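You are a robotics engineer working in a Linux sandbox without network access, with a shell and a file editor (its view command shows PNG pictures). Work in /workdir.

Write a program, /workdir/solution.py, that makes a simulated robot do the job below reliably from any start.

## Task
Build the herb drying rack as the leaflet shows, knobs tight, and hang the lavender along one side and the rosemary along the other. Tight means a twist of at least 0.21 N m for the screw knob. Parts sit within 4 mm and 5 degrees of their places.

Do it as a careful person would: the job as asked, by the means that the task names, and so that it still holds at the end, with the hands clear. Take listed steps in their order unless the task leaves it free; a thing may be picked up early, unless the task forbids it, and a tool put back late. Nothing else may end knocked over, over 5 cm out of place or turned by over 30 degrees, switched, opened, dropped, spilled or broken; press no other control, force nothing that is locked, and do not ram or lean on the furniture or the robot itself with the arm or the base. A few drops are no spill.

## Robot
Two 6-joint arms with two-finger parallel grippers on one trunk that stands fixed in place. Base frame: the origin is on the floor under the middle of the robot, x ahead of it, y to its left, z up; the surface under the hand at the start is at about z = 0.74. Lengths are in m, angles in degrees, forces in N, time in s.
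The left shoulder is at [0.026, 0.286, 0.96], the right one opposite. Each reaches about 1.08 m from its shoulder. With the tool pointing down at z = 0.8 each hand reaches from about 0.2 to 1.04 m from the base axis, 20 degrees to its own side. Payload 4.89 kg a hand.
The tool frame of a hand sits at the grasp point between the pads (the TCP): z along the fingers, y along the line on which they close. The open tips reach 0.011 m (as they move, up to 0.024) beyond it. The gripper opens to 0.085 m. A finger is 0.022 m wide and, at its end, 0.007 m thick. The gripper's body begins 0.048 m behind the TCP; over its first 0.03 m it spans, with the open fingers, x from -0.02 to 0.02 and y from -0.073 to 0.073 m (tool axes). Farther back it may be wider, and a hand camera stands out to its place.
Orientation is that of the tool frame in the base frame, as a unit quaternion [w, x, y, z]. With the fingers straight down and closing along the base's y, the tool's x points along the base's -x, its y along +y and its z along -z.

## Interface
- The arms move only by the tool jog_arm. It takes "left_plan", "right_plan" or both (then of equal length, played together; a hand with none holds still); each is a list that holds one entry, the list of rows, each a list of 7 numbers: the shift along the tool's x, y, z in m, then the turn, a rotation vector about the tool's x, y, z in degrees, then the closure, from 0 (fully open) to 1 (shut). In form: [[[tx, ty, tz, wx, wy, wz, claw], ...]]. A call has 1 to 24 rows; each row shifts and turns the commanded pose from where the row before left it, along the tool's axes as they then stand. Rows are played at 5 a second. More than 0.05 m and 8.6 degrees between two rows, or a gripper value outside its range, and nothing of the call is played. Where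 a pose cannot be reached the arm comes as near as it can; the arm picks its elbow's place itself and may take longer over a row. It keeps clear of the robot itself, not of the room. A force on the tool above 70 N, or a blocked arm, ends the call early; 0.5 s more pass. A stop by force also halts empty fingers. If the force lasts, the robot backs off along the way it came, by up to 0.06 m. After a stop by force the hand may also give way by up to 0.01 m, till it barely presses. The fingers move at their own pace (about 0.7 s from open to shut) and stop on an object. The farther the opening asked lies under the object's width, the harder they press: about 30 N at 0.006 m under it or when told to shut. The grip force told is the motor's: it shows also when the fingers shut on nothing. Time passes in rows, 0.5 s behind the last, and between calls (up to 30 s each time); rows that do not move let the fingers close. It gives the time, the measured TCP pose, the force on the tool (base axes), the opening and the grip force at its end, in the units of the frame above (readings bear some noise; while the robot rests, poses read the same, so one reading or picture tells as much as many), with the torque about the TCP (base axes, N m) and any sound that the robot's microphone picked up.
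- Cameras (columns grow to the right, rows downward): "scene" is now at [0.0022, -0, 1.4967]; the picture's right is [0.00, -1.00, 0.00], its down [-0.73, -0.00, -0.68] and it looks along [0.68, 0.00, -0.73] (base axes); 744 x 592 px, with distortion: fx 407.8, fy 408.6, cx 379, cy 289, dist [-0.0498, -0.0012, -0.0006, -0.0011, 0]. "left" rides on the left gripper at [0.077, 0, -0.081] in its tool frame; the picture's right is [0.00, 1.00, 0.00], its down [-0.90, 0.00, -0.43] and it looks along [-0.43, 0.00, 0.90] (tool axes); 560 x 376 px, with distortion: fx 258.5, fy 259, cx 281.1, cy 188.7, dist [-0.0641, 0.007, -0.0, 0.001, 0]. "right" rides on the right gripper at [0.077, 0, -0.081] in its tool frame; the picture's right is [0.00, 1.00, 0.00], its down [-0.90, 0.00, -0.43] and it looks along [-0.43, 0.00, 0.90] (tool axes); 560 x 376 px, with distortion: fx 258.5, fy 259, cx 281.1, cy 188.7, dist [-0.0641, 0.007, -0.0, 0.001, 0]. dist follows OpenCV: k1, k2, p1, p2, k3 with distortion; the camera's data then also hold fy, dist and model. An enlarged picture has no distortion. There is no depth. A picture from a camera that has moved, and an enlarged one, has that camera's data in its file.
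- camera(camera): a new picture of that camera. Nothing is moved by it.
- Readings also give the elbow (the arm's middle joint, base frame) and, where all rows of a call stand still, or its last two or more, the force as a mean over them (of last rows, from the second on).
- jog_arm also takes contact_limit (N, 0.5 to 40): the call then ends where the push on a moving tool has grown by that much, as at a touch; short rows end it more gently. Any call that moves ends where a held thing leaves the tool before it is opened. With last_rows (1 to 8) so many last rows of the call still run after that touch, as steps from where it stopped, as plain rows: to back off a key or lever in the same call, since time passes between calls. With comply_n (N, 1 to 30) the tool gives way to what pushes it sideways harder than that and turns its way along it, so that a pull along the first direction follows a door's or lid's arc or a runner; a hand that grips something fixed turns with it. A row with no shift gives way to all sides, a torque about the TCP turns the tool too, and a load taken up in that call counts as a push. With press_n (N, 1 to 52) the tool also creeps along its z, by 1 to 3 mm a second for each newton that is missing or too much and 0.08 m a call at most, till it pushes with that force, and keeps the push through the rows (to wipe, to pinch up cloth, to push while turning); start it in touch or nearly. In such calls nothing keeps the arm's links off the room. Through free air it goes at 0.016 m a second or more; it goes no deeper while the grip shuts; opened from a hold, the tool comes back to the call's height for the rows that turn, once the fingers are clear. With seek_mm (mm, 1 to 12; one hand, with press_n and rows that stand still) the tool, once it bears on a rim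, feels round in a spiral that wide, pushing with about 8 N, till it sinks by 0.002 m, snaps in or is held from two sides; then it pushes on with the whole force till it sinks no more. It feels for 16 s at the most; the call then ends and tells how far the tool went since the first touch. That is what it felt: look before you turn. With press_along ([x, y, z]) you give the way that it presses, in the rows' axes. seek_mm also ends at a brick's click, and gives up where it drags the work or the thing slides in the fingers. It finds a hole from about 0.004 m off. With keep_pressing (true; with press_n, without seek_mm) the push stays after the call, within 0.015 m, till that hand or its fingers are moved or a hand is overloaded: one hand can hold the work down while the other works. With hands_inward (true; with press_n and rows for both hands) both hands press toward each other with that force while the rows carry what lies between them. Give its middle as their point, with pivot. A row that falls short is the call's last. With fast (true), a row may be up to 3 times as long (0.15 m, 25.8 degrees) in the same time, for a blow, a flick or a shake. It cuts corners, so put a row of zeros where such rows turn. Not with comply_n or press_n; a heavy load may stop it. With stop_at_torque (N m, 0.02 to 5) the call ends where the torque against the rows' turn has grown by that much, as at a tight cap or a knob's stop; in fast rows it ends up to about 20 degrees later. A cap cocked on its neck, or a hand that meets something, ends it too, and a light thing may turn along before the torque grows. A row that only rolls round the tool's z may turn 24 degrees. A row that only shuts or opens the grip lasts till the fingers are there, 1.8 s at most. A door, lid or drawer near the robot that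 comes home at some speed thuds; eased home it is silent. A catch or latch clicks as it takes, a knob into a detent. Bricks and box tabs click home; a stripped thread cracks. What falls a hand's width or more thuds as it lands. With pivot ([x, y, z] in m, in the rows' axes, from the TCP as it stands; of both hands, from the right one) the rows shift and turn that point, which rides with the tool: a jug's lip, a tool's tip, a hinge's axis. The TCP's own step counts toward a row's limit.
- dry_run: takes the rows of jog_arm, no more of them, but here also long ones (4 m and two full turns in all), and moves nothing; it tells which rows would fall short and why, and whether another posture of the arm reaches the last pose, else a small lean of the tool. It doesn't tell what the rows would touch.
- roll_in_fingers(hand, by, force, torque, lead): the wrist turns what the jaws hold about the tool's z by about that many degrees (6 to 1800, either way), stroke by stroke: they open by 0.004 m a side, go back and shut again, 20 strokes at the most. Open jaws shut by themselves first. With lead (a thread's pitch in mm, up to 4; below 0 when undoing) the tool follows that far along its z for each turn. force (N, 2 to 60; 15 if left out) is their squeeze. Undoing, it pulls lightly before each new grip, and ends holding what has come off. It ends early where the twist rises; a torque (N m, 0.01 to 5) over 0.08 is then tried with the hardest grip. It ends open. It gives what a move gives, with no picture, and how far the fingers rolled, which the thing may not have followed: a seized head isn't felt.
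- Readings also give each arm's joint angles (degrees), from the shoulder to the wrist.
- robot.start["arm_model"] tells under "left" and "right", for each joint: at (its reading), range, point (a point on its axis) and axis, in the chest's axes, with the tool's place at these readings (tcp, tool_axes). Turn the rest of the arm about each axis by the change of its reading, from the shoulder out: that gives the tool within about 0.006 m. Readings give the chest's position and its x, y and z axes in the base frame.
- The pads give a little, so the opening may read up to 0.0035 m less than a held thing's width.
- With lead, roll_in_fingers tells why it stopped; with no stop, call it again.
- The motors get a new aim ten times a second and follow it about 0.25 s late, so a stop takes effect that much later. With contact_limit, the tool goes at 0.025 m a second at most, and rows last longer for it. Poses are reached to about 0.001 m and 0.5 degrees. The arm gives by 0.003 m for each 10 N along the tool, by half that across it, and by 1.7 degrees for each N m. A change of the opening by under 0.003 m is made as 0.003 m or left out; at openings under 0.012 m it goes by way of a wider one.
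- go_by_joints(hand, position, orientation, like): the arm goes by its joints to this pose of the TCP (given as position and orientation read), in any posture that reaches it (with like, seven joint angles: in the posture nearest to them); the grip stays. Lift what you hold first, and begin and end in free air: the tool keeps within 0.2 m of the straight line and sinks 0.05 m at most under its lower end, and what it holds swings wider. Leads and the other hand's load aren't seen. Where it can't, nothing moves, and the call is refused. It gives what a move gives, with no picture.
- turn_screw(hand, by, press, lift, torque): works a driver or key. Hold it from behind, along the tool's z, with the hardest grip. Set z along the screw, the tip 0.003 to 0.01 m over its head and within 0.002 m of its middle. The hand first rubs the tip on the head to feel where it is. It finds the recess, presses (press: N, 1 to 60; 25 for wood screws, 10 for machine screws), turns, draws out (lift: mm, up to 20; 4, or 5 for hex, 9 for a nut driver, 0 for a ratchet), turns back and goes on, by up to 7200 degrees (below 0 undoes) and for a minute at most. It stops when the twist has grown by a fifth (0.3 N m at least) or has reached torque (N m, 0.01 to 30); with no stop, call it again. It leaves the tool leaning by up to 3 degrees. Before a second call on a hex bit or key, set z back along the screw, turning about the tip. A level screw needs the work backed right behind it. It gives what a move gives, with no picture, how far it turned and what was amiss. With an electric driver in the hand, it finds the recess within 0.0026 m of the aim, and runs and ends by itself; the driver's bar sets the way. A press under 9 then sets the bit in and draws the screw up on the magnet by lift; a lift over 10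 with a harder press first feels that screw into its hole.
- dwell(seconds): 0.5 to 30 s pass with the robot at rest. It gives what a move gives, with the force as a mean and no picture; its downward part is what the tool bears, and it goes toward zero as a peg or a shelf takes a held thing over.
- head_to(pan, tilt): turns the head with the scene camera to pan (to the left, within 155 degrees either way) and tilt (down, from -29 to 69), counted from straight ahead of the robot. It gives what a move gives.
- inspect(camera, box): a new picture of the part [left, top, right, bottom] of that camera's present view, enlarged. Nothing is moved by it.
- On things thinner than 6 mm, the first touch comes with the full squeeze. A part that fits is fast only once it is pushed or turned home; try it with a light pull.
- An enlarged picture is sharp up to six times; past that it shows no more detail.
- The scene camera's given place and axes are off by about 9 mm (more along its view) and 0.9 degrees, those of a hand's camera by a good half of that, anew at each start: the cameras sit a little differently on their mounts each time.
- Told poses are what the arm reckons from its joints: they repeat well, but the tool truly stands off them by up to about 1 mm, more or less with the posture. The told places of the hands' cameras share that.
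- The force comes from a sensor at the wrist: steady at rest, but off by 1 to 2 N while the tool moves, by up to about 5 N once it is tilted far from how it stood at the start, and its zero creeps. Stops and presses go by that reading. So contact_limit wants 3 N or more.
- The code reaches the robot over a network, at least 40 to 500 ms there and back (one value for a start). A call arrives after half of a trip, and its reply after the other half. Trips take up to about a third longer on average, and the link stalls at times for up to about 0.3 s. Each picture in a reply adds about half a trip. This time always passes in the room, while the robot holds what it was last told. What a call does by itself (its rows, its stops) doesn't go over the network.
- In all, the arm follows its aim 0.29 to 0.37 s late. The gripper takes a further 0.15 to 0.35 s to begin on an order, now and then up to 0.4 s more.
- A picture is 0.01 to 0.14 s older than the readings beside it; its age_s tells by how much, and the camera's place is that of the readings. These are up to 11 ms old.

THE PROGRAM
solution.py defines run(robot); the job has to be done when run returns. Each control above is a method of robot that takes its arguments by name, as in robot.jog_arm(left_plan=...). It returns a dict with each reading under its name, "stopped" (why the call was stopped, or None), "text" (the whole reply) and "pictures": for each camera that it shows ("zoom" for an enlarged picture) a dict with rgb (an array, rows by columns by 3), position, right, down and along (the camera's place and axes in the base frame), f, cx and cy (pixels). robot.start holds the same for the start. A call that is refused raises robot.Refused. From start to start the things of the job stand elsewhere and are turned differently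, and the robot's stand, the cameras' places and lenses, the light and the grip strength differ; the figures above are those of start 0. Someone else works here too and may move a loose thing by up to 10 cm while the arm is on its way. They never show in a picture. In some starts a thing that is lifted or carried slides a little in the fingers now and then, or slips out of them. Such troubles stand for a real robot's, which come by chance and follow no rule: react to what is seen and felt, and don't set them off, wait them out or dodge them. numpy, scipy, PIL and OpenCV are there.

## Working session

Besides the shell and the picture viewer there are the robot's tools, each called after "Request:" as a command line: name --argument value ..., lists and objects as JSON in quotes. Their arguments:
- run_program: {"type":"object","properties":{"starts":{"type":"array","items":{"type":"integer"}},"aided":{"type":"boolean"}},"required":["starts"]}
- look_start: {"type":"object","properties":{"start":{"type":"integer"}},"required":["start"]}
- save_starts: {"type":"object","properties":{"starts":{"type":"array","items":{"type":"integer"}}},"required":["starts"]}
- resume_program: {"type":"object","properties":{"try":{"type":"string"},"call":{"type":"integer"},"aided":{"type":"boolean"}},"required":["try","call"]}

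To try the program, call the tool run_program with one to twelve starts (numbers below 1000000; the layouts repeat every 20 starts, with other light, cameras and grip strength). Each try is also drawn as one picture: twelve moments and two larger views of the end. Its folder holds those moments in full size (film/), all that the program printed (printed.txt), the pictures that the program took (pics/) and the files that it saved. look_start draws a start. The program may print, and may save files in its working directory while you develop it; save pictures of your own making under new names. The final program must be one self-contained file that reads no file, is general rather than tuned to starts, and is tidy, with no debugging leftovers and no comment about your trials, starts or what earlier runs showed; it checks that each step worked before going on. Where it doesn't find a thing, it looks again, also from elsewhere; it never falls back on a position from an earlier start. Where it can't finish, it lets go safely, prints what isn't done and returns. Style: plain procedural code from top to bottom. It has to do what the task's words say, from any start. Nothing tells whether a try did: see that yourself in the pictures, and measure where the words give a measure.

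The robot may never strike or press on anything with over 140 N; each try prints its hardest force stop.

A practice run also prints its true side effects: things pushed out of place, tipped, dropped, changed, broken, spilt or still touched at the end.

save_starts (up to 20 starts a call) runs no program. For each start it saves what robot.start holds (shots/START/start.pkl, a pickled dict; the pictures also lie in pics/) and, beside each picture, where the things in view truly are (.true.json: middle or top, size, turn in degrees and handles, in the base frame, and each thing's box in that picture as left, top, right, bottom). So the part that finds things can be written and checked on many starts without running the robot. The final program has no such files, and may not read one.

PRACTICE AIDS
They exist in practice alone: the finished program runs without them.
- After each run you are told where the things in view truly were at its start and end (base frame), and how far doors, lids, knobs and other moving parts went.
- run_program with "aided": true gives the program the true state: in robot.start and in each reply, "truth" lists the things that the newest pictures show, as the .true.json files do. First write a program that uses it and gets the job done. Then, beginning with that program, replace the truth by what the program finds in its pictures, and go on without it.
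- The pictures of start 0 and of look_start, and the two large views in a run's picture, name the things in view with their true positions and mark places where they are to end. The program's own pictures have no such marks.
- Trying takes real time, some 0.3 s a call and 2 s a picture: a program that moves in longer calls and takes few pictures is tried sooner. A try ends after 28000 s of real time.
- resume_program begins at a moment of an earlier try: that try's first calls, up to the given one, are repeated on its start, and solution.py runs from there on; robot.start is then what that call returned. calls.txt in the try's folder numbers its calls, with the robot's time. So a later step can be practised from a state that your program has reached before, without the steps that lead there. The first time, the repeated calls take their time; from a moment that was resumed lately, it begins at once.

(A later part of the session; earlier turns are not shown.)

```bash
cd /workdir; sed -n 1,500p src/e_steps.py
```

```text
def outline_of(kind):
    return {"base": base_outline, "dish": dish_outline, "post": post_outline, "rail": rail_outline,
            "knob": knob_outline, "lying post": lying_post_outline, "lying knob": fallen_knob_outline,
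            UPTURNED: fallen_knob_outline, STANDING: collar_outline}.get(kind, bunch_outline)


def resting(kind, x, y, yaw, floor):
    """The pose of a part that rests on a support at the height floor."""
    if kind in HERBS:
        return np.array([x, y, floor + COLLAR_RADIUS]), turn([0, 0, yaw]) @ turn([0, -93, 0])
    middle, half = EXTENTS[kind]
    if kind == "lying knob":
        return chain(flat(x, y, floor + half[0], yaw), (((BOSS_HEIGHT - KNOB_HEIGHT) / 2, 0, 0), turn([0, -90, 0])))
    return flat(x, y, floor + half[2] - middle[2], fold(yaw, 180, -30))


def worth(kind, score, x, y, yaw):
    """A find's score; more for a part of the rack on the tray.

    None for what lies far in front of the tray or behind it, and for a knob whose colour may be that of the base.
    """
    pose, half = S["tray"]
    place = within(pose, [x, y, 0])
    if "knob" in kind and (np.abs(within(S["base"], [x, y, 0])) < np.array(BASE_SIZE) / 2 + 0.005)[:2].all():
        return 0
    on_tray = kind in WIDTHS and kind not in HERBS and (np.abs(place) < half)[:2].all()
    behind = 0.1 if kind == "lying post" and place[1] > -half[1] else 0.025
    return score * (1 + on_tray) * (-half[0] - 0.06 < x - pose[0][0] < half[0] + behind)


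def spot(pic, kind, low, high, floor, least=0.0):
    """The rough poses of the parts of a kind that the picture shows, the likeliest first."""
    found = [entry for entry in search(pic, kind, low, high, floor) if worth(kind, *entry)]
    found.sort(key=lambda entry: -worth(kind, *entry))
    log("spot", kind, [np.round(f, 3).tolist() for f in found[:6]])  #DBG
    return [resting(kind, *entry[1:], floor) for entry in found if entry[0] > least]


def survey():
    """A picture of the whole table from the scene camera."""
    park(*HANDS)
    return look("scene", corners((0.7, 0.05, S["table"]), (0.27, 0.6, 0)))


def find_tray(pic):
    """The pose and the half sizes of the blue tray of parts; its x points away from the robot."""
    grid = plan_grid(TABLE_LOW, TABLE_HIGH)
    blue = cv2.morphologyEx(np.uint8(plan_view(pic, "blue", grid, S["table"]) > 0.6), cv2.MORPH_OPEN, np.ones((2, 2)))
    shapes = cv2.findContours(cv2.dilate(blue, np.ones((7, 7))), cv2.RETR_EXTERNAL, cv2.CHAIN_APPROX_SIMPLE)[0]
    if not shapes or max(map(cv2.contourArea, shapes)) * CELL ** 2 < 0.03:
        raise Trouble("the tray of parts is not in sight")
    box = cv2.boxPoints(cv2.minAreaRect(max(shapes, key=cv2.contourArea)))[:, ::-1] * CELL + grid[0, 0]
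    pose = flat(*box.mean(0), 0, fold(np.degrees(np.arctan2(*(box[1] - box[0])[::-1])), 90))
    return pose, np.abs(within(pose, np.c_[box, np.zeros(4)])).max(0) - 3 * CELL


def support_under(kind):
    return S["table"] + TRAY_FLOOR * (kind != "base")


def note_parts(pic, kinds):
    for kind in kinds:
        S["seen"][kind] = spot(pic, kind, TABLE_LOW, TABLE_HIGH, support_under(kind))[:6]


def viewpoint(target, yaw, height, back):
    """A tool pose at a height over the target, and back from it so that the camera comes more nearly over it."""
    axes = down(yaw)
    return target - back * axes[:, 0] + height * UP, axes


def look_from_above(view, height, points=None):
    """A picture by the left hand from this view.  From afar the hand comes at the height over the table."""
    near = gap(tool("left")[0], view[0]) < 0.07
    travel("left", view, min(height, view[0][2] - S["table"]) if near else max(height, 0.27))
    return look("left", points)


def grasp_yaw(kind, part):
    if kind in LYING.values():
        return fold(yaw_of(part[1]) + 180, 360)
    return fold(yaw_of(part[1]), 90) if kind == "post" else fold(yaw_of(part[1]), 180, -30)


def other_side(kind):
    """The pose of a part's underside in the part's frame, and the other way round."""
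    return 2 * np.array(EXTENTS[kind][0]), turn([180, 0, 0])


def tumbled(pic, kind, rough):
    """Poses that a long part may have after a fall: shifted, propped on other things, the rail also upside down."""
    sight = (rough[0] - pic["pose"][0]) / (rough[0] - pic["pose"][0])[2]
    poses = [pose for level, tilts in ((0, [0]), (0.012, (0, 6, -6)), (0.026, (0, 7, -7, 14, -14)))
             for pose in around((rough[0] + level * sight, rough[1]), np.linspace(-0.03, 0.03, 7), [0], [0], [0], tilts)]
    return poses + [chain(pose, other_side(kind)) for pose in poses if kind == "rail"]


def measure(pic, kind, rough):
    """The exact pose of a resting part from its rough one, or None where its edges are not there.

    The part may also lie on another one, and so be nearer to the camera.
    """
    sight = (rough[0] - pic["pose"][0]) / (rough[0] - pic["pose"][0])[2]
    starts = [(rough[0] + level * sight, rough[1]) for level in (0, 0.012, 0.026)]
    tilt = 1.5 if kind in ("dish", "rail") else 0.3
    spreads = [0.005, 0.005, 0.002, tilt, tilt, 0.01 if kind == "knob" else 3]
    if kind in HERBS:
        spreads = [0.002, 0.003, 0.004, 3, 1, 0.01]
    elif kind == "post":
        starts = around(rough, [0], [0], [0], [0], [0], (0, 15, -15, 30, -30, 45))
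    elif kind == "base":
        starts = around(rough, (0, -0.008, 0.008), [0])
    elif kind == STANDING:
        starts = around(rough, *[(0, -0.009, 0.009, -0.018, 0.018)] * 2)
        spreads = [0.003, 0.003, 0.002, 0.01, 0.01, 0.01]
    elif kind == "lying knob":
        foot = at(rough, (BOSS_HEIGHT - KNOB_HEIGHT) / 2 * UP) - EXTENTS[kind][1][0] * UP
        starts = [resting(kind, *foot[:2], yaw, foot[2]) for yaw in range(0, 360, 20)] + [(foot, down(0))]
        spreads = [0.003, 0.004, 0.003, 8, 2, 0.01]
    part, support = fit_part([pic], outline_of(kind), starts, spreads)
    if support < 0.85 and (kind == "lying post" or kind == "rail" and S["dropped"]):
        spreads = [0.003, 0.003, 0.003, 3, 2, 2]
        part, support = fit_part([pic], outline_of(kind), [part] + tumbled(pic, kind, rough), spreads)
    return part if support > (0.64 if kind in ("base", "post") else 0.72) else None


def look_closely(hand, kind, guess):
    """Goes over a guessed pose and follows the part there till it is in plain view.  Gives its pose, or None."""
    height, back = {"base": (0.23, 0.0), "dish": (0.08, 0.04), "post": (0.07, 0.03), "rail": (0.13, 0.02),
                    "knob": (0.06, 0.05), "lying knob": (0.06, 0.04), "lying post": (0.12, 0.0),
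                    STANDING: (0.07, 0.05)}.get(kind, (0.1, 0.0))
    for _ in range(3):
        yaw = grasp_yaw(kind, guess)
        view = leaned(hand, viewpoint(guess[0], np.clip(yaw, -WRIST_YAW, WRIST_YAW), height, back))
        while clearance(view, opening(hand)) < 0.012:
            view = leaned(hand, raised(view, 0.02))
        for other in HANDS:
            if other != hand and gap(tool(other)[0], view[0]) < 0.2:
                park(other)
        travel(hand, view, 0.27 if gap(tool(hand)[0], guess[0]) > 0.08 or clearance(tool(hand), OPEN) < 0.06 else 0)
        pic = S["view"] = look(hand)
        roughs = [guess]
        if kind == "post" or guess[0][2] < S["table"] + 0.1:
            roughs = spot(pic, kind, guess[0] - 0.13, guess[0] + 0.13, support_under(kind), LEAST_SCORES[kind])[:5]
        roughs.sort(key=lambda rough: gap(rough[0], guess[0]))
        part = next(filter(None, (measure(pic, kind, rough) for rough in roughs)), None)
        if part is None:
            return None
        if gap(part[0], guess[0]) < 0.02 and (kind == "knob" or abs(fold(grasp_yaw(kind, part) - yaw, 360)) < 20):
            break
        guess = part
    return part


def locate(hand, kind):
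    """Finds a loose part: where one was seen, else by a new look over the table, else by flying over it."""
    for stage in range(6):
        if stage == 1:
            note_parts(survey(), [kind])
        elif stage > 1:
            flyer, across = (("left", 0.3), ("left", 0.55), ("right", -0.2), ("right", -0.5))[stage - 2]
            park(*(other for other in HANDS if other != flyer))
            place = np.array([S["tray"][0][0][0] + 0.04, across, S["table"] + 0.33])
            travel(flyer, (place, down(-90 if flyer == "left" else 90)), 0.3)
            note_parts(look(flyer), [kind])
            if flyer != hand:
                park(flyer)
        for _ in range(min(3, len(S["seen"][kind]))):
            guess = S["seen"][kind].pop(0)
            part = gap(guess[0], SHOULDERS[hand]) < 0.96 and look_closely(hand, kind, guess)
            if part:
                S["seen"][kind] = [part] + [other for other in S["seen"][kind] if gap(other[0], part[0]) > 0.025]
                return part
    raise Missing(f"no loose {kind} can be found within reach")


# ------------------------------------------------------------------------------------------------------- getting ready

def begin(robot):
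    lens = robot.start["pictures"]
    S.clear()
    S.update(robot=robot, reply=robot.start, lens=lens, scene=pose_of(lens["scene"]), table=TABLE, base=None,
             gentle=np.mean(GENTLE_OPENINGS), aim={}, claw={}, held={}, placed={}, spare=None, home=None, knocks=0, dropped=False,
             seen={kind: [] for kind in [*EXTENTS, STANDING]},
             bias={hand: (np.zeros(3), np.eye(3)) for hand in HANDS},
             error={camera: np.zeros(6) for camera in lens},
             grey={camera: grey_point(lens[camera]) for camera in lens})
    for hand in HANDS:
        S["aim"][hand] = tool(hand)
        set_opening(hand, 0.04)


def calibrate_on_pads(hand):
    """Finds how the hand's camera sits on its mount from its view of the finger pads.  Gives that picture."""
    for _ in range(3):
        outline = at(tool(hand), pad_outline(opening(hand)))
        pic = look(hand, outline.reshape(-1, 1, 3) + corners((0, 0, 0), 0.006))
        outline, fits = at(pic["tool"], pad_outline(pic["opening"])), []
        for start in np.c_[np.mgrid[-1:2, -1:2, -1:2].reshape(3, -1).T * [0.005, 0.005, 0.007], np.zeros((27, 3))]:
            change, support, merit = fit_edges([pic], lambda v: [(outline, nudged(pic["told"], start + v))],
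                                               [0.002, 0.002, 0.003, 0.4, 0.4, 0.4], past_fingers=False)
            fits.append((merit, support, start + change))
        _, support, error = max(fits, key=lambda fit: fit[0])
        log("pads", hand, round(support, 2), (error * [1e3, 1e3, 1e3, 1, 1, 1]).round(2))  #DBG
        if support > 0.8:
            S["error"][hand] = error
            return pic
        move(hand, (S["aim"][hand][0], turn([0, 0, -40]) @ S["aim"][hand][1]))
    raise Trouble(f"the {hand} camera does not show the finger pads clearly")


def calibrate_on_base(pads, base):
    """Refines the left camera's error and the base's pose from two opposite views.  Sets the table's height."""
    views = []
    for yaw in (55, -95):
        travel("left", viewpoint(base[0], yaw, 0.23, 0.0), 0.26)
        views.append(look("left", at(base, corners((0, 0, 0), (0.18, 0.085, 0)))))
    S["error"]["left"], S["base"] = agree_on(pads, views, flat(*base[0], yaw_of(base[1])))
    S["table"] = S["base"][0][2] - BASE_SIZE[2]


def agree_on(pads, views, base):
    """The camera's error and the base's pose with which the picture of the pads and the views of the base agree."""
    pics, spreads = [pads] + views, np.array(MOUNT_SPREADS + [0.004, 0.004, 0.004, 1])
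    outlines = [pad_outline(pads["opening"])] + [base_outline(within(base, view["pose"][0])) for view in views]
    alone = [pads["tool"]] + [fit_part([view], base_outline, around(base, (0, -0.004, 0.004), [0]),
                                       [0.003, 0.003, 0.002, 0.3, 0.3, 1])[0] for view in views]
    targets = [project(pic, at(pose, outline), nudged(pic["told"], S["error"]["left"]))
               for pic, pose, outline in zip(pics, alone, outlines)]

    def moved(v):
        return nudged(base, np.r_[v[6:9], 0, 0, v[9]])

    def model(v):
        return [(at(pads["tool"] if pic is pads else moved(v), outline), nudged(pic["told"], v[:6]))
                for pic, outline in zip(pics, outlines)]

    def misses(shares):
        return np.concatenate([0.5 * (project(pic, *shape) - target).ravel()
                               for pic, shape, target in zip(pics, model(shares * spreads), targets)] + [shares])

    first = least_squares(misses, np.zeros(10)).x * spreads
    change, support, _ = fit_edges(pics, lambda v: model(first + v), spreads / 4, past_fingers=False)
    log("cal", ((first + change)[:6] * [1e3, 1e3, 1e3, 1, 1, 1]).round(2), round(support, 2), (1e3 * moved(first + change)[0]).round(1))  #DBG
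    if support < 0.7:
        raise Trouble("the views of the base do not agree")
    return (first + change)[:6], moved(first + change)


def get_ready():
    """Looks the table over, calibrates the cameras and notes where the parts are."""
    pic = survey()
    S["tray"] = find_tray(pic)
    note_parts(pic, ["base"])
    calibrate_on_pads("right")
    pads = calibrate_on_pads("left")
    calibrate_on_base(pads, locate("left", "base"))
    starts = around(S["base"], (0, -0.018, 0.018), (0, -0.018, 0.018))
    seen, support = fit_part([pic], base_outline, starts, [0.007, 0.007, 0.003, 0.3, 0.3, 0.7])
    if support > 0.7:
        S["error"]["scene"][:3] += (S["base"][0] - seen[0]) @ pic["pose"][1]
        pic["pose"] = nudged(pic["told"], S["error"]["scene"])
        S["tray"] = find_tray(pic)
    note_parts(pic, STEPS)


def farthest_reach(base):
    """How far from the left shoulder the work on a rack with this base goes."""
    places = at(base, [(s * x, t * y, 0) for s in (-1, 1) for t in (-1, 1) for x, y in ((SOCKET_AT, 0), (0.08, 0.05))])
    return max(gap(place, SHOULDERS["left"]) for place in places)


def room_around(base):
    """The least distances from the base to the tray of parts, to the herbs' tray and to the trays' front."""
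    tray, half = S["tray"]
    rim = at(base, frame((0, 0, 0), BASE_SIZE[0] / 2, BASE_SIZE[1] / 2, 30, 12, 0)[:, 0])
    herbs = [at(bunch, -z * UP) for kind in HERBS for bunch in S["seen"][kind][:4] for z in (0, 0.07, BUNCH_LENGTH)]
    on_tray = within(tray, rim)[:, :2]
    return np.array([(np.abs(on_tray) - half[:2]).max(1).min(),
                     min([np.linalg.norm(rim[:, :2] - herb[:2], axis=1).min() - 0.045 for herb in herbs], default=1.0),
                     on_tray[:, 0].min() + half[0]])


def bring_base_near():
    """Where the rack would stand beyond the left arm's reach, pulls the base nearer by the rib between its recesses."""
    def moved(change):
        return base[0] + [change[0], change[1], 0], turn([0, 0, change[2]]) @ base[1]

    def cost(change):
        return np.hypot(*change[:2]) + abs(change[2]) / 300 + 5 * max(0, farthest_reach(moved(change)) - RACK_REACH + 0.02)

    base = S["base"]
    if farthest_reach(base) < RACK_REACH:
        return
    least = np.minimum(room_around(base) - 0.001, [0.025, 0.015, 0.0])
    changes = np.mgrid[-0.2:0.001:0.01, -0.04:0.2:0.01, -20:21:10].reshape(3, -1).T
    change = next(change for change in sorted(changes, key=cost)
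                  if all((room_around(moved(share * change)) > least).all() for share in (0.5, 1)))
    log("shift", change, farthest_reach(base), farthest_reach(moved(change)), room_around(base), room_around(moved(change)))  #DBG
    if farthest_reach(base) < farthest_reach(moved(change)) + 0.005:
        return
    rib = base[0] + (tip_reach(0.02) - RECESS_DEPTH) * UP, down(fold(yaw_of(base[1]) + 90, 180))
    travel("left", raised(rib, 0.012), 0.26, width=0.02)
    feel("left", raised(rib, -0.004), step=0.003)
    if abs(tool("left")[0][2] - rib[0][2]) < 0.0035:
        move("left", raised(tool("left"), 0.0012))
        if 0.004 < grip("left", 0) < 0.012:
            hold = chain(inverse(S["aim"]["left"]), base)
            feel("left", chain(moved(change), inverse(hold)), limit=18)
            base = chain(tool("left"), hold)
        grip("left", 0.025)
    S["seen"]["base"] = [flat(*base[0], yaw_of(base[1]))]
    find_base()


def find_base():
    """Finds the base anew.  What is mounted on it has gone along with it."""
    S["seen"]["base"].append(S["base"])
    old, found = S["base"], locate("left", "base")
    S["base"] = flat(*found[0][:2], old[0][2], fold(yaw_of(found[1]), 180, yaw_of(old[1])))
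    S["placed"] = {key: chain(S["base"], chain(inverse(old), part)) for key, part in S["placed"].items()}


# ------------------------------------------------------------------------------------------------ taking and holding

def holding(hand):
    """Whether the hand still has what it took."""
    return hand in S["held"] and opening(hand) > S["held"][hand]["least"] and squeeze(hand) > 2


def shut_on(hand, kind, free_push):
    """Shuts the fingers.  Shuts them anew where they squeeze a bunch amiss, or where their tips bear on something."""
    wide = S["claw"][hand]
    for last in (False, False, True):
        asked = S["gentle"]
        grip(hand, asked * (kind in HERBS))
        bearing = push(hand) > free_push + 3 and not S["held"]
        if kind in HERBS and not S["held"] and not bearing and squeeze(hand) > 2:
            S["gentle"] = np.clip(asked + (squeeze(hand) - GENTLE_FORCE) / JAW_STIFFNESS, *GENTLE_OPENINGS)
        if last or not (bearing or S["gentle"] > asked + 0.0005):
            return opening(hand)
        grip(hand, OPEN * (1 - wide))
        if bearing:
            move(hand, drawn_back(tool(hand), 0.001))


def close_on(hand, kind, part, grasp, margin, outline):
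    """Takes a part by a grasp that is given in the part's frame; herbs only gently.

    The part is measured once more on the way in.  With the view before, that gives its place in all directions.
    """
    width, lead = WIDTHS[kind], 0.045 if kind == "post" else 0.028
    before, height = drawn_back(chain(part, grasp), lead), S["aim"][hand][0][2] - S["table"]
    way = poses_between(S["aim"][hand], at_height(before, S["table"] + height), 0.01)
    clear = all(clearance(pose, width + 2 * margin) > 0 for pose in way)
    travel(hand, before, 0 if S["held"] else height if clear else max(height, 0.27), width=width + 2 * margin)
    size = 0.012 + np.minimum(EXTENTS[kind][1], [1, 1, 0.03])
    pics = [S["view"], look(hand, at(part, corners((0, 0, -0.01), size)))]
    spreads = {bunch_outline: [0.0013, 0.003, 0.003, 1.5, 1.5, 0.01],
               collar_outline: [0.003, 0.003, 0.001, 0.01, 0.01, 0.01],
               knob_outline: [0.003, 0.003, 0.003, 0.01, 0.01, 0.01],
               lying_post_outline: [0.003, 0.003, 0.004, 0.5, 1.5, 2],
               fallen_knob_outline: [0.002, 0.003, 0.002, 3, 1, 0.01]}.get(outline, [0.003, 0.003, 0.003, 0.3, 0.3, 2])
    part, support = fit_part(pics, outline, [part], spreads)
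    if support < 0.35:
        raise Trouble(f"the {kind} is no longer where it was seen")
    grasp, free_push = chain(part, grasp), push(hand)
    if feel(hand, drawn_back(grasp, lead - 0.005), grasp):
        if np.linalg.norm(tool(hand)[0] - grasp[0]) > (0.012 if kind == "lying post" else 0.004):
            move(hand, before)
            raise Trouble(f"the fingers met something on their way to the {kind}")
    least = width - (0.0033 if kind in HERBS else 0.0045)
    if not (least < shut_on(hand, kind, free_push) < width + 0.003 and squeeze(hand) > 2):
        grip(hand, width + 2 * margin)
        move(hand, before)
        raise Trouble(f"the fingers did not shut on the {kind}")
    place, axes = chain(inverse(tool(hand)), part)
    inside = place * [1, 0, 1], axes
    S["held"][hand] = {"kind": kind, "pose": inside, "taken": inside, "least": least, "from": part}
    S["seen"][kind] = [other for other in S["seen"][kind] if np.linalg.norm(other[0] - part[0]) > 0.025]


def let_go(hand, margin=0.005):
    grip(hand, WIDTHS[S["held"].pop(hand)["kind"]] + 2 * margin)


def along_rim(part):
    """The yaw at which the fingers shut along the tray's rim, where the part lies near that."""
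    tray, half = S["tray"]
    to_end, to_side = np.abs(half - np.abs(within(tray, part[0])))[:2]
    return yaw_of(tray[1]) - 90 * (to_side < min(to_end, 0.035))


def crowded(knob):
    """Whether the last view shows another part where the fingers would come down beside a knob that is so turned."""
    spots = at(knob, [(x, s * y, -0.005) for x in (-0.011, 0, 0.011) for y in (0.02, 0.025) for s in (-1, 1)])
    pic = S["view"]
    return sum(sample(colour_map(pic, name), project(pic, spots)[None]).sum() for name in ("brown", "wood")) > 0.7


def squared(kind, part):
    """A part's pose, turned to suit the wrist; level, unless the part clearly leans."""
    if kind in ("dish", "rail", "lying post") and lean_of(part[1]) > 2.5:
        return chain(part, flat(0, 0, 0, 180 * (abs(fold(yaw_of(part[1]), 360, -30)) > 90)))
    return flat(*part[0], yaw_of(part[1]) if kind in HERBS else grasp_yaw(kind, part))


def take_from_above(kind, part, attempt=0):
    """The left hand takes a part that stands upright or lies on its face.  Later attempts vary the grasp."""
    side = other_side(kind) if part[1][2, 2] < 0 else flat(0, 0, 0, 0)
    face, spins, leans, alongs = squared(kind, chain(part, side)), (0, 180), (0,), (0,)
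    if kind == "post":
        spins = (0, -90, 90, 180)
    elif kind == "knob":
        face = flat(*face[0], along_rim(part) + (0, 90, 45, -45)[attempt % 4])
        spins = sorted((0, 45, -45, 90, -90, 135, -135, 180), key=lambda spin: crowded(chain(face, flat(0, 0, 0, spin))))
    elif kind in HERBS:
        spins, leans = (0,), (0, 8, -8, 16, -16) if ("rail", 0) in S["placed"] else (0,)
    else:
        wish = 0.02 * (0, 1, -1)[attempt % 3] * (1 + attempt // 2 * (kind != "dish"))
        alongs = np.linspace(-1, 1, 5 if kind == "dish" else 13) * (EXTENTS[kind][1][0] - 0.014)
        alongs = sorted(alongs, key=lambda along: abs(along - wish))
    choices = [(chain(face, flat(0, 0, 0, spin)),
                drawn_back(((along, 0, -DEPTHS[kind]), turn([0, lean, 0]) @ down(0)), tip_reach(WIDTHS[kind])))
               for along in alongs for lean in leans for spin in spins]
    choices = [choice for choice in choices if abs(yaw_of(chain(*choice)[1])) < WRIST_YAW]
    rooms = [min(clearance(pose, WIDTHS[kind] + 0.01), 0.002 if reachable("left", pose) else -0.003)
             for pose in (chain(*choice) for choice in choices)]
    if max(rooms) < -0.004:
        raise Trouble(f"there is no room for the hand around the {kind}")
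    face, grasp = choices[np.argmax(rooms)]
    outline = collar_outline if kind in HERBS else outline_of(kind)
    close_on("left", kind, chain(face, side), chain(side, grasp), 0.009 if "post" in kind else 0.0045, outline)


def shift_dish(dish, way):
    """Pushes a dish a little sideways from inside, to make room for the fingers beside it."""
    inside = chain(flat(*dish[0], grasp_yaw("dish", dish)), ((tip_reach(0.02) - 0.009) * UP, down(0)))
    travel("left", raised(inside, 0.02), 0.06, width=0.02)
    if not feel("left", inside):
        feel("left", (at(inside, (0, 0.025 * way, 0)), inside[1]), limit=5.0)
    move("left", raised(tool("left"), 0.03))


def held_out(height, yaw):
    """The right hand's pose for giving something to the left hand."""
    tray, half = S["tray"]
    return np.array([tray[0][0] - half[0] + 0.12, -0.2, S["table"] + height]), turn([45, 0, 0]) @ down(yaw)


def take_over(kind):
    """The left hand takes a part by its top out of the right hand, at right angles to that hand."""
    if not holding("right"):
        raise Trouble(f"the {kind} slipped out of the fingers")
    part, outline, margin = held_part("right"), outline_of(kind), 0.009 if kind == "post" else 0.006
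    view, size, spreads = (0.08, 0.0), np.add(EXTENTS[kind][1], 0.02), [0.002, 0.002, 0.003, 1, 2, 1]
    if kind not in ("dish", "rail"):
        part = part[0], turn([-45, 0, 0])
    starts = around(part, [0], [0], (0, -0.006, -0.012))
    if kind in HERBS:
        outline, view, size, spreads = collar_outline, (0.045, 0.065), 0.028, [0.002, 0.003, 0.0005, 0.01, 0.01, 0.01]
        starts = around(part, [0], (0, -0.006, 0.006), [-0.0015])
    travel("left", chain(part, viewpoint(0 * UP, 0, *view)), 0.33, width=WIDTHS[kind] + 0.02)
    S["view"] = look("left", at(part, corners((0, 0, 0), size)))
    part, support = fit_part([S["view"]], outline, starts, spreads)
    if support < 0.55:
        raise Trouble(f"the {kind} is not as it should be in the right hand")
    close_on("left", kind, part, ((tip_reach(WIDTHS[kind]) - DEPTHS[kind]) * UP, down(0)), margin, outline)
    inside = S["held"]["left"]["pose"][0], down(0)
    S["held"]["left"].update(pose=inside, taken=inside)
    let_go("right", 0.006)
    move("right", drawn_back(S["aim"]["right"], 0.12))


def take_bunch(kind):
    """The right hand lifts a bunch by the lower end of its collar and holds it out; the left takes the upper end."""
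    lower_end = np.array([tip_reach(WIDTHS[kind]) - 0.0072, 0, -0.023]), ACROSS
    bunch = locate("right", kind)
    if clearance(chain(bunch, lower_end), 0.032) < 0:
        raise Missing(f"there is no room for the right hand around the {kind}")
    close_on("right", kind, bunch, lower_end, 0.006, bunch_outline)
    move("right", leaned("right", raised(S["aim"]["right"], 0.07)))
    travel("right", held_out(0.28, 90), 0.2)
    take_over(kind)


def pass_upturned(kind):
    """The right hand takes hold of the freer end of an upturned part that the left hand holds."""
    held, width, half = S["held"]["left"], WIDTHS[kind], EXTENTS[kind][1]
    if inverse(held["pose"])[0][0] > 0.01:
        held["pose"] = chain(held["pose"], flat(0, 0, 0, 180))
    by_end = np.array([half[0] - 0.028 + tip_reach(width), 0, -half[2]]), ACROSS
    carry(chain(held_out(0.44, -90), inverse(by_end)), 0.33)
    grasp = chain(held_part(), by_end)
    travel("right", drawn_back(grasp, 0.045), 0.47, width=OPEN)
    if feel("right", grasp) or not width - 0.0045 < grip("right", 0) < width + 0.003:
        grip("right", OPEN)
        move("right", drawn_back(grasp, 0.1))
        raise Trouble(f"the right hand did not get hold of the {kind}")
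```

```bash
cd /workdir; sed -n 500,1000p src/e_steps.py
```

```text
        raise Trouble(f"the right hand did not get hold of the {kind}")
    S["held"]["right"] = {**held, "pose": inverse(by_end)}


def pass_post():
    """The right hand looks which end of the post in the left hand has the stud, and grips its other two sides."""
    half = POST_SIDE / 2
    carry(chain((held_out(0.33, 0)[0], turn([-45, 0, 0]) @ down(0)), S["held"]["left"]["pose"]), 0.33)
    post = chain(held_part(), ((0, -half, -half), turn([90, 0, 0])))
    travel("right", chain(post, viewpoint(0 * UP, 0, 0.12, 0.0)), 0.4, width=0.06)
    S["view"] = look("right")
    starts = around(post, np.linspace(-0.03, 0.03, 7), np.arange(-1, 4) * 0.007)
    post, support = fit_part([S["view"]], lying_post_outline, starts, [0.004, 0.003, 0.0007, 0.5, 0.3, 3])
    if support < 0.55:
        raise Trouble("the post is not as it should be in the left hand")
    ends = [(np.array([s * POST_LENGTH / 2, 0, -half]), turn([0, s * 90, 0])) for s in (-1, 1)]
    studs = [fit_part([look("right", at(top, corners(0.012 * UP, 0.02)))], stud_outline, [top], [0.001] * 3 + [0.01] * 3)
             for top in (chain(post, end) for end in ends)]
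    top, taken = ends[int(studs[1][1] > studs[0][1])], within(post, tool("left")[0])[0]
    along = max(at(top, np.outer((-0.075, -0.11, -0.16), UP))[:, 0], key=lambda x: min(abs(x - taken), 0.045))
    grasp = np.array([along, 0, tip_reach(POST_SIDE) - POST_SIDE]), down(0)
    move("right", drawn_back(chain(post, grasp), 0.1))
    close_on("right", "lying post", post, grasp, 0.008, lying_post_outline)
    S["held"]["right"].update(kind="post", pose=chain(S["held"]["right"]["pose"], top))


def regrasp(kind):
    """Gets a part that the left hand holds the wrong way upright into that hand, by way of the right one."""
    if "left" in S["held"]:
        pass_post() if kind == "post" else pass_upturned(kind)
        let_go("left", 0.008)
        move("left", drawn_back(tool("left"), 0.19))
    yaw = 90 if S["held"]["right"]["pose"][1][0, 2] < 0 else -90
    move("right", (tool("right")[0], held_out(0, yaw)[1]))
    take_over(kind)
    park("right")


def standing_room(kind):
    """Where a part is stood up, turned so that a level hand can come to it along the part's x.

    A knob is too low for that hand, so it is stood on the rail, between two slots.
    """
    if kind != "knob":
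        place = S["spare"] + UP * (POST_LENGTH if kind == "post" else BUNCH_LENGTH)
        return flat(*place, np.degrees(np.arctan2(*(SHOULDERS["left"] - place)[1::-1])) - 40)
    rail = S["placed"]["rail", 0]
    x, y, _ = within(rail, SHOULDERS["left"])
    side, slant = np.sign(y), np.clip(np.degrees(np.arctan2(x, abs(y))), -25, 25)
    place = at(rail, (side * np.mean(SLOTS_AT[1:3]), side * 0.012, KNOB_HEIGHT))
    return flat(*place, yaw_of(rail[1]) + side * (90 - slant))


def stand_up(kind):
    """Takes a part that lies on its side, swings the hand up till the part is upright, and sets it down.

    A knob that stands on its head is first laid on its side, and a part that lies the wrong way round for the wrist is
    first turned.  Tells whether the part now stands.
    """
    name, goal, becomes = LYING[kind], standing_room(kind), STANDING if kind in HERBS else kind
    part = locate("left", name)
    tips, leans, spin = np.array([-0.005, 0, -0.007]), (12, 0, 24, 36), 0
    yaw = grasp_yaw(name, part)
    if part[1][2, 2] < -0.7:
        becomes, name, tips, leans = name, UPTURNED, (BOSS_HEIGHT - KNOB_HEIGHT + 0.001) * UP, (-90,)
        goal = resting(becomes, *goal[0][:2], yaw_of(goal[1]), goal[0][2] - KNOB_HEIGHT)
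    elif abs(yaw) > WRIST_YAW:
        swing = turn([0, 0, np.sign(yaw) * (WRIST_YAW - 8) - yaw])
        becomes, goal, spin = name, (part[0], swing @ part[1]), 180
    grasps = [drawn_back((tips, turn([0, -lean, 0]) @ ACROSS @ turn([0, 0, spin])), tip_reach(WIDTHS[name]))
              for lean in leans]
    grasp = next((grasp for grasp in grasps if clearance(chain(part, grasp), WIDTHS[name] + 0.01) > 0
                  and reachable("left", chain(part, grasp))), None)
    if grasp is None:
        raise Missing(f"there is no room for the hand around the {name}")
    close_on("left", name, part, grasp, 0.004, outline_of(name))
    carry(raised(goal, 0.02), 0.41)
    feel("left", holder_of(raised(goal, -0.008)), limit=3.0)
    let_go("left")
    stands = becomes != LYING[kind]
    S["seen"][becomes].insert(0, flat(*goal[0], 0) if stands else goal)
    back = drawn_back(tool("left"), 0.05)
    move("left", back, at_height(back, S["table"] + 0.36))
    return stands


def holder_of(goal, hand="left"):
    """The pose of the tool that puts its part at the goal."""
    return chain(goal, inverse(S["held"][hand]["pose"]))


def held_part(hand="left"):
    return chain(tool(hand), S["held"][hand]["pose"])


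def holds_upright():
    held = S["held"].get("left")
    return bool(held) and held["kind"] != "lying post" and held["pose"][1][2, 2] < -0.8


def carry(goal, height):
    check_grip()
    travel("left", holder_of(goal), height)
    check_grip()


def check_grip():
    if not holding("left"):
        raise Trouble("the part slipped out of the fingers")


def check_hold(pic):
    """Measures how the part now sits in the left hand, where it may have slid or swung, and what it hides."""
    held = S["held"]["left"]
    kind, was = held["kind"], chain(pic["tool"], held["taken"])
    outline = held_post_outline if kind == "post" else outline_of(kind)
    swings, shift, swing = ((0, 6, -6), 0.001, 1.5) if kind in LONG else ([0], 0.0005, 0.01)
    starts = around(was, [0], [0], np.arange(0, -DEPTHS[kind], -0.004), [0], swings)
    part, support = fit_part([pic], outline, starts, [shift, 0.0004, 0.0015, 0.3, swing, 0.3])
    box = corners(*EXTENTS[kind])
    if support > 0.55:
        slight = kind == "dish" and np.abs(at(part, box) - at(was, box)).max() < 0.0022
        held["pose"] = held["taken"] if slight else chain(inverse(pic["tool"]), part)
    part = chain(pic["tool"], held["pose"])
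    pic["held"] = covered(pic, [at(part, outline(within(part, pic["pose"][0]))[:, 0])])


def check_base(pic):
    """The base's pose, measured past the held part."""
    base, support = fit_part([pic], base_outline, [S["base"]], lying(0.003, 0.5))
    if support < 0.6:
        raise Trouble("the base is not where it was")
    return base


def set_down(goal, above):
    """Lowers the held part to above its goal, lines it up, and goes on till it touches.  Gives how high it then is."""
    pose, foot = holder_of(goal), -POST_LENGTH * UP * (S["held"]["left"]["kind"] == "post")
    if not feel("left", raised(pose, above)):
        for _ in range(4):
            move("left", raised(pose, above))
            miss = (at(goal, foot) - at(held_part(), foot)) * [1, 1, 0]
            log("miss", (1e3 * miss).round(1))  #DBG
            if np.linalg.norm(miss) < 0.0006:
                break
            pose = pose[0] + 0.6 * miss, pose[1]
        feel("left", raised(S["aim"]["left"], -above + 1.5 * NOT_BORNE), limit=3.0)
    check_grip()
    log("set_down", (1e3 * (at(held_part(), foot) - at(goal, foot))).round(1))  #DBG
    return tool("left")[0][2] - pose[0][2]


def insert(seat, shown, rim, entered, look_from):
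    """Lowers the held part into its seat.  Where it lands on the rim instead, lifts it, looks again and tries anew.

    seat(picture) gives the goal; shown are the points to look at; rim, entered and look_from are heights over the goal.
    """
    kind = S["held"]["left"]["kind"]
    for x, y in ((0, 0), (0, 0), (1, 0), (-1, 0), (0, 1), (0, -1)):
        whole = at(chain(tool("left"), S["held"]["left"]["taken"]), 1.1 * corners(*EXTENTS[kind]))
        pic = look("left", None if shown is None else np.r_[shown, whole])
        check_hold(pic)
        goal = seat(pic)
        height = set_down((at(goal, (0.0012 * x, 0.0012 * y, 0)), goal[1]), rim + 0.005)
        if kind == "knob" and height >= entered:
            play({"left": [[0.0] * 6] * 8}, press_n=4)
            height = held_part()[0][2] - goal[0][2]
        if NOT_BORNE < height < entered:
            return goal
        move("left", raised(S["aim"]["left"], look_from - height))
    raise Trouble(f"the {kind} does not go into its seat")


def put_back(hand):
    """Puts what the hand holds where it first was, or else where the first dish was."""
    held, place = S["held"][hand], S["held"][hand]["from"]
    name, upright = held["kind"], hand == "left" and holds_upright()
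    if upright and name in ("post", *HERBS):
        place, name = flat(*standing_room(name)[0], 0), STANDING if name in HERBS else name
    elif upright:
        place = S["home"] or place
    elif hand == "right" and name not in HERBS:
        place = raised(held_part(hand), -0.3)
    source = holder_of(place, hand)
    above = leaned(hand, at_height(source, max(S["aim"][hand][0][2], S["table"] + 0.28)))
    travel(hand, above, 0.41 if hand == "left" else 0.28)
    feel(hand, raised(source, 0.03), step=0.045) or feel(hand, raised(source, -0.003))
    let_go(hand)
    move(hand, leaned(hand, raised(S["aim"][hand], 0.06)))
    S["seen"][name].insert(0, place)


# ---------------------------------------------------------------------------------------------------------- the steps
# For each kind of part, one function puts it in its place, and one looks at that place from above.  The latter gives
# the pose at which the part is seen, the support of that fit, and the pose that it should have.

def recess(base, side):
    return flat(*at(base, (side * RECESS_AT, 0, DISH_SIZE[2] - RECESS_DEPTH)), fold(yaw_of(base[1]), 180, -30))


def set_dish(side):
    carry(raised(recess(S["base"], side), 0.035), 0.26)
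    insert(lambda pic: recess(check_base(pic), side), None, RECESS_DEPTH, 0.0027, 0.035)
    let_go("left")


def inspect_dish(side):
    goal = recess(S["base"], side)
    S["view"] = look_from_above(viewpoint(goal[0], yaw_of(goal[1]), 0.1, 0.02), 0.26)
    return *fit_part([S["view"]], dish_outline, [goal], [0.003, 0.003, 0.002, 2, 2, 2]), goal


def socket(base, side):
    return flat(*at(base, (side * SOCKET_AT, 0, POST_LENGTH - SOCKET_DEPTH)), fold(yaw_of(base[1]), 90))


def set_post(side):
    start, goal = S["aim"]["left"], socket(S["base"], side)
    others = [pose for (kind, _), pose in S["placed"].items() if kind == "post"] or S["seen"]["post"][:1]
    in_the_way = any(gap(place, other[0]) < 0.05 for place in np.linspace(start[0], goal[0], 30) for other in others)
    move("left", leaned("left", raised(start, 0.04)))
    carry(raised(goal, SOCKET_DEPTH + 0.018), 0.41 if in_the_way else 0.27)
    insert(lambda pic: socket(check_base(pic), side), at(goal, corners((0, 0, -0.06), (0.02, 0.02, 0.125))),
           SOCKET_DEPTH - 0.0007, 0.012, SOCKET_DEPTH + 0.018)
    let_go("left", 0.009)


def inspect_post(side):
    goal = socket(S["base"], side)
    S["view"] = look_from_above(viewpoint(goal[0], yaw_of(goal[1]), 0.07, 0.02), 0.26,
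                                at(goal, corners((0, 0, -0.03), (0.02, 0.02, 0.06))))
    return *fit_part([S["view"]], post_outline, [goal], [0.003, 0.003, 0.001, 0.5, 0.5, 2]), goal


def on_studs():
    tips = [at(S["placed"]["post", side], STUD_LENGTH * UP) for side in (-1, 1)]
    yaw = fold(np.degrees(np.arctan2(*(tips[1] - tips[0])[1::-1])), 180, -30)
    return flat(*np.mean(tips, 0) + (RAIL_SIZE[2] - STUD_LENGTH) * UP, yaw)


def set_rail(_):
    carry(raised(on_studs(), 0.045), 0.29)
    insert(lambda pic: on_studs(), None, STUD_LENGTH, 0.007, 0.045)
    let_go("left")


def inspect_rail(_):
    goal = S["placed"].get(("rail", 0)) or on_studs()
    S["view"] = look_from_above(viewpoint(goal[0], fold(yaw_of(goal[1]) + 90, 180), 0.1, 0.0), 0.29)
    starts = around(goal, [0], (0, -0.006, 0.006))
    return *fit_part([S["view"]], rail_outline, starts, [0.003, 0.003, 0.002, 1, 1, 2]), goal


def on_rail(side):
    return flat(*at(S["placed"]["rail", 0], (side * SOCKET_AT, 0, KNOB_HEIGHT)), 0)


def set_knob(side):
    def on_stud(pic):
        rail, support = fit_part([pic], rail_end_outline(side), [S["placed"]["rail", 0]], lying(0.003, 1))
        if support < 0.4:
            raise Trouble("the rail is not where it was")
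        post = flat(*at(rail, (side * SOCKET_AT, 0, -RAIL_SIZE[2])), 0)
        stud, support = fit_part([pic], stud_outline, [post], [0.0007, 0.0007, 0.0001, 0.01, 0.01, 0.01])
        return raised(stud if support > 0.6 else post, RAIL_SIZE[2] + KNOB_HEIGHT)

    goal = on_rail(side)
    if np.linalg.norm(held_part()[0] - goal[0]) > 0.009:
        carry(raised(goal, 0.04), 0.29)
        insert(on_stud, at(goal, corners((0, 0, 0.005), (0.03, 0.035, 0.04))), STUD_LENGTH - RAIL_SIZE[2] + 0.0005,
               0.009, 0.04)
    if not tighten():
        raise Trouble("the knob did not get tight")


def tighten():
    """Rolls the knob in the left hand till it is tight, then rises and unwinds the wrist.  Tells whether it is."""
    S["held"].pop("left")
    wound = S["reply"]["left_joint angles"][-1]
    for _ in range(5):
        S["reply"] = S["robot"].roll_in_fingers(hand="left", by=1800, lead=1.0, torque=KNOB_TORQUE)
        log_move("left", "roll")  #DBG
        if S["reply"]["stopped"]:
            break
    why = S["reply"]["stopped"] or ""
    tight = "torque asked" in why or any(float(twist) > TIGHT_ENOUGH for twist in re.findall(r"([\d.]+) N m", why))
    S["aim"]["left"] = tool("left")
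    set_opening("left", 0.045)
    unwind = (S["reply"]["left_joint angles"][-1] - wound) / 15
    play({"left": [[0, 0, -0.015, 0, 0, 0]] * 2 + [[0, 0, 0, 0, 0, unwind]] * 15 + [[0.0] * 6]})
    return tight


def inspect_knob(side):
    """Also measures the rail anew, which has play till the knobs are tight."""
    rail, support, _ = inspect_rail(0)
    if support > 0.5:
        S["placed"]["rail", 0] = rail
    log("rail on base", (1e3 * within(S["base"], rail[0])).round(1), round(fold(yaw_of(rail[1]) - yaw_of(S["base"][1]), 180), 2))  #DBG
    goal = on_rail(side)
    S["view"] = look_from_above(viewpoint(goal[0], 0, 0.04, 0.0), 0.26, at(goal, corners((0, 0, 0), 0.025)))
    starts = around(goal, [0], [0], (0, 0.005, 0.01))
    return *fit_part([S["view"]], knob_outline, starts, [0.0015, 0.0015, 0.002, 0.01, 0.01, 0.01]), goal


def pocket(rail, which):
    side, slot = which
    place = at(rail, (side * slot, side * POCKET_AT, COLLAR_LENGTH - POCKET_DEPTH))
    return flat(*place, fold(yaw_of(rail[1]) + 90, 180))


def hang(which):
    """Brings the bunch's neck into the slot from the side and lowers the collar into the pocket."""
    def look_at_slot():
        pic = look("left", at(held_part(), corners((0, 0, -0.01), (0.04, 0.05, 0.015))))
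        check_hold(pic)
        seen, support = fit_part([pic], rail_outline, [rail], lying(0.0015, 0.2))
        return pocket(seen if support > 0.45 else rail, which)

    def beside(distance):
        return goal[0] + distance * which[0] * rail[1][:, 1] + 0.0095 * UP, goal[1]

    rail = S["placed"]["rail", 0]
    goal, blocked = pocket(rail, which), False
    if np.linalg.norm(held_part()[0] - goal[0]) < 0.015:
        move("left", holder_of(at_height(held_part(), beside(0)[0][2])))
    else:
        carry(beside(0.04), 0.395 if gap(tool("left")[0], goal[0]) > 0.05 else 0)
        goal = look_at_slot()
        move("left", holder_of(beside(0.026)))
        blocked = feel("left", holder_of(beside(0)), limit=3.0)
    check_grip()
    if blocked or set_down(look_at_slot(), 0.007) < NOT_BORNE:
        move("left", holder_of(beside(0.04)))
        raise Trouble("the bunch does not go into its slot")
    let_go("left", 0.004)


def inspect_bunch(which):
    goal = pocket(S["placed"]["rail", 0], which)
    set_opening("left", 0.04)
    pics = [look_from_above(viewpoint(goal[0], yaw_of(goal[1]), 0.05, back), 0.26,
                            at(goal, corners((0, 0, -0.005), (0.025, 0.025, 0.01)))) for back in (0.0, 0.06)]
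    S["view"] = pics[-1]
    starts = around(goal, (0, -0.006, 0.006, -0.012, 0.012))
    return *fit_part(pics, collar_outline, starts, [0.002, 0.002, 0.002, 1, 1, 0.01]), goal


# For each kind: the two functions, and how far off its place and how much tilted the part may be seen.
STEPS = {"dish": (set_dish, inspect_dish, 0.003, 2.0), "post": (set_post, inspect_post, 0.006, 2.5),
         "rail": (set_rail, inspect_rail, 0.005, 2.0), "knob": (set_knob, inspect_knob, 0.004, 3.0),
         **{herb: (hang, inspect_bunch, 0.0028, 8.0) for herb in HERBS}}


# ------------------------------------------------------------------------------------------------------------- the job

def withdraw():
    """After something went wrong: notes where a part was lost, and has the right hand lay back what it holds."""
    for hand in HANDS:
        S["aim"][hand] = tool(hand)
        if hand in S["held"] and not holding(hand):
            kind, lost = S["held"][hand]["kind"], held_part(hand)
            S["seen"][kind].insert(0, resting(kind, *lost[0][:2], yaw_of(lost[1]) + 180, support_under(kind)))
            if kind in HERBS and hand == "left":
                floor = S["base"][0][2] if (np.abs(within(S["base"], lost[0])) < EXTENTS["base"][1])[:2].all() else S["table"]
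                S["seen"][STANDING] = [flat(*lost[0][:2], floor + BUNCH_LENGTH, yaw_of(lost[1]))]
            let_go(hand)
            S["dropped"] = True
    if "right" in S["held"] and S["held"]["right"]["kind"] in HERBS:
        if "left" not in S["held"] and np.linalg.norm(tool("left")[0] - tool("right")[0]) < 0.2:
            move("left", drawn_back(S["aim"]["left"], 0.1))
            park("left")
        put_back("right")


def fetch(kind, attempt):
    """Gets a part upright into the left hand."""
    try:
        if kind not in HERBS:
            part = locate("left", kind)
        else:
            part = S["seen"][STANDING] and look_closely("left", STANDING, S["seen"][STANDING].pop())
            if not part:
                return take_bunch(kind)
            S["seen"][STANDING].append(part)
    except Missing:
        if kind == "post":
            return take_from_above("lying post", locate("left", "lying post"), attempt)
        if kind not in LYING:
            raise
        if not stand_up(kind):
            stand_up(kind)
        raise Trouble(f"the {kind} had to be stood up first")
    if kind == "dish" and attempt in (3, 5, 7):
        shift_dish(part, 1 if attempt == 3 else -1)
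        part = locate("left", kind)
    take_from_above(kind, part, attempt)
    S["seen"][STANDING].clear()
    S["home"] = S["home"] or S["held"]["left"]["from"]
    if kind == "dish" and (S["spare"] is None or part[0][0] > S["spare"][0]):
        S["spare"] = np.r_[part[0][:2], support_under(kind)]


def install(kind, which):
    """Fetches a part, puts it in its place and looks at it there, with new attempts where something goes wrong."""
    put, inspect, far, tilted = STEPS[kind]
    looks = failures = 0
    S.update(home=None, dropped=False)
    for attempt in range(12):
        try:
            log("==", kind, which, attempt, S["reply"]["time"])  #DBG
            withdraw()
            if "left" in S["held"] and (failures > 1 or not (holds_upright() or kind in LONG)):
                put_back("left")
                find_base()
                failures = 0
            if "left" not in S["held"] and looks:
                part, support, _ = inspect(which)
                looks = looks - 1 if support > 0.5 else 0
                if support > 0.5:
                    take_from_above(kind, part)
                failures = 0
            if not S["held"]:
                fetch(kind, attempt)
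            failures += 1
            if not holds_upright():
                regrasp(kind)
            looks = 2
            put(which)
            part, support, goal = inspect(which)
            log("confirm", kind, which, (1e3 * within(goal, part[0])).round(1), turn_between(goal[1], part[1]).round(1), round(support, 2))  #DBG
            if support > 0.5 and np.linalg.norm(part[0] - goal[0]) < far and lean_of(part[1]) < tilted:
                S["placed"][kind, which] = part
                return
            S["seen"][kind].insert(0, resting(kind, *goal[0][:2], yaw_of(goal[1]), support_under(kind)))
            raise Trouble(f"the {kind} does not sit in its place")
        except Trouble as why:
            print(f"Trying again: {why}.")
            log("TROUBLE", why)  #DBG
    raise Missing(f"a {kind} could not be put in its place")


def repeat(step):
    for _ in range(3):
        try:
            return step()
        except Trouble as why:
            print(f"Trying again: {why}.")
            log("TROUBLE", why)  #DBG
    raise Missing("the base could not be measured and brought within reach")


def build():
    repeat(get_ready)
    for _ in range(3):
        repeat(bring_base_near)
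    save_state("ready")  #DBG
    ends = sorted((-1, 1), key=lambda side: -gap(at(S["base"], (side * SOCKET_AT, 0, 0)), SHOULDERS["left"]))
    for kind in ("dish", "post"):
        for side in ends:
            install(kind, side)
        save_state(kind)  #DBG
    install("rail", 0)
    save_state("rail")  #DBG
    for side in (-1, 1):
        install("knob", side)
    save_state("knobs")  #DBG
    hang_herbs()


def hang_herbs():
    rail = S["placed"]["rail", 0]
    far = max((-1, 1), key=lambda side: gap(at(rail, (0, side * 0.05, 0)), SHOULDERS["left"]))
    for kind, side in zip(HERBS, (far, -far)):
        for slot in SLOTS_AT:
            install(kind, (side, slot))


def finish():
    """Puts down what the hands still hold and takes them away."""
    for _ in range(2):
        try:
            withdraw()
            for hand in list(S["held"]):
                put_back(hand)
            return park(*HANDS)
        except (Trouble, Missing, S["robot"].Refused) as why:
            print(f"The hands are not yet free: {why}.")


def run(robot):
    begin(robot)
    try:
        build()
        print("The rack is built and the herbs are hung.")
    except (Trouble, Missing, robot.Refused) as why:
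        log("FAILED", why)  #DBG
        print(f"Not finished: {why}.")
    finish()
```

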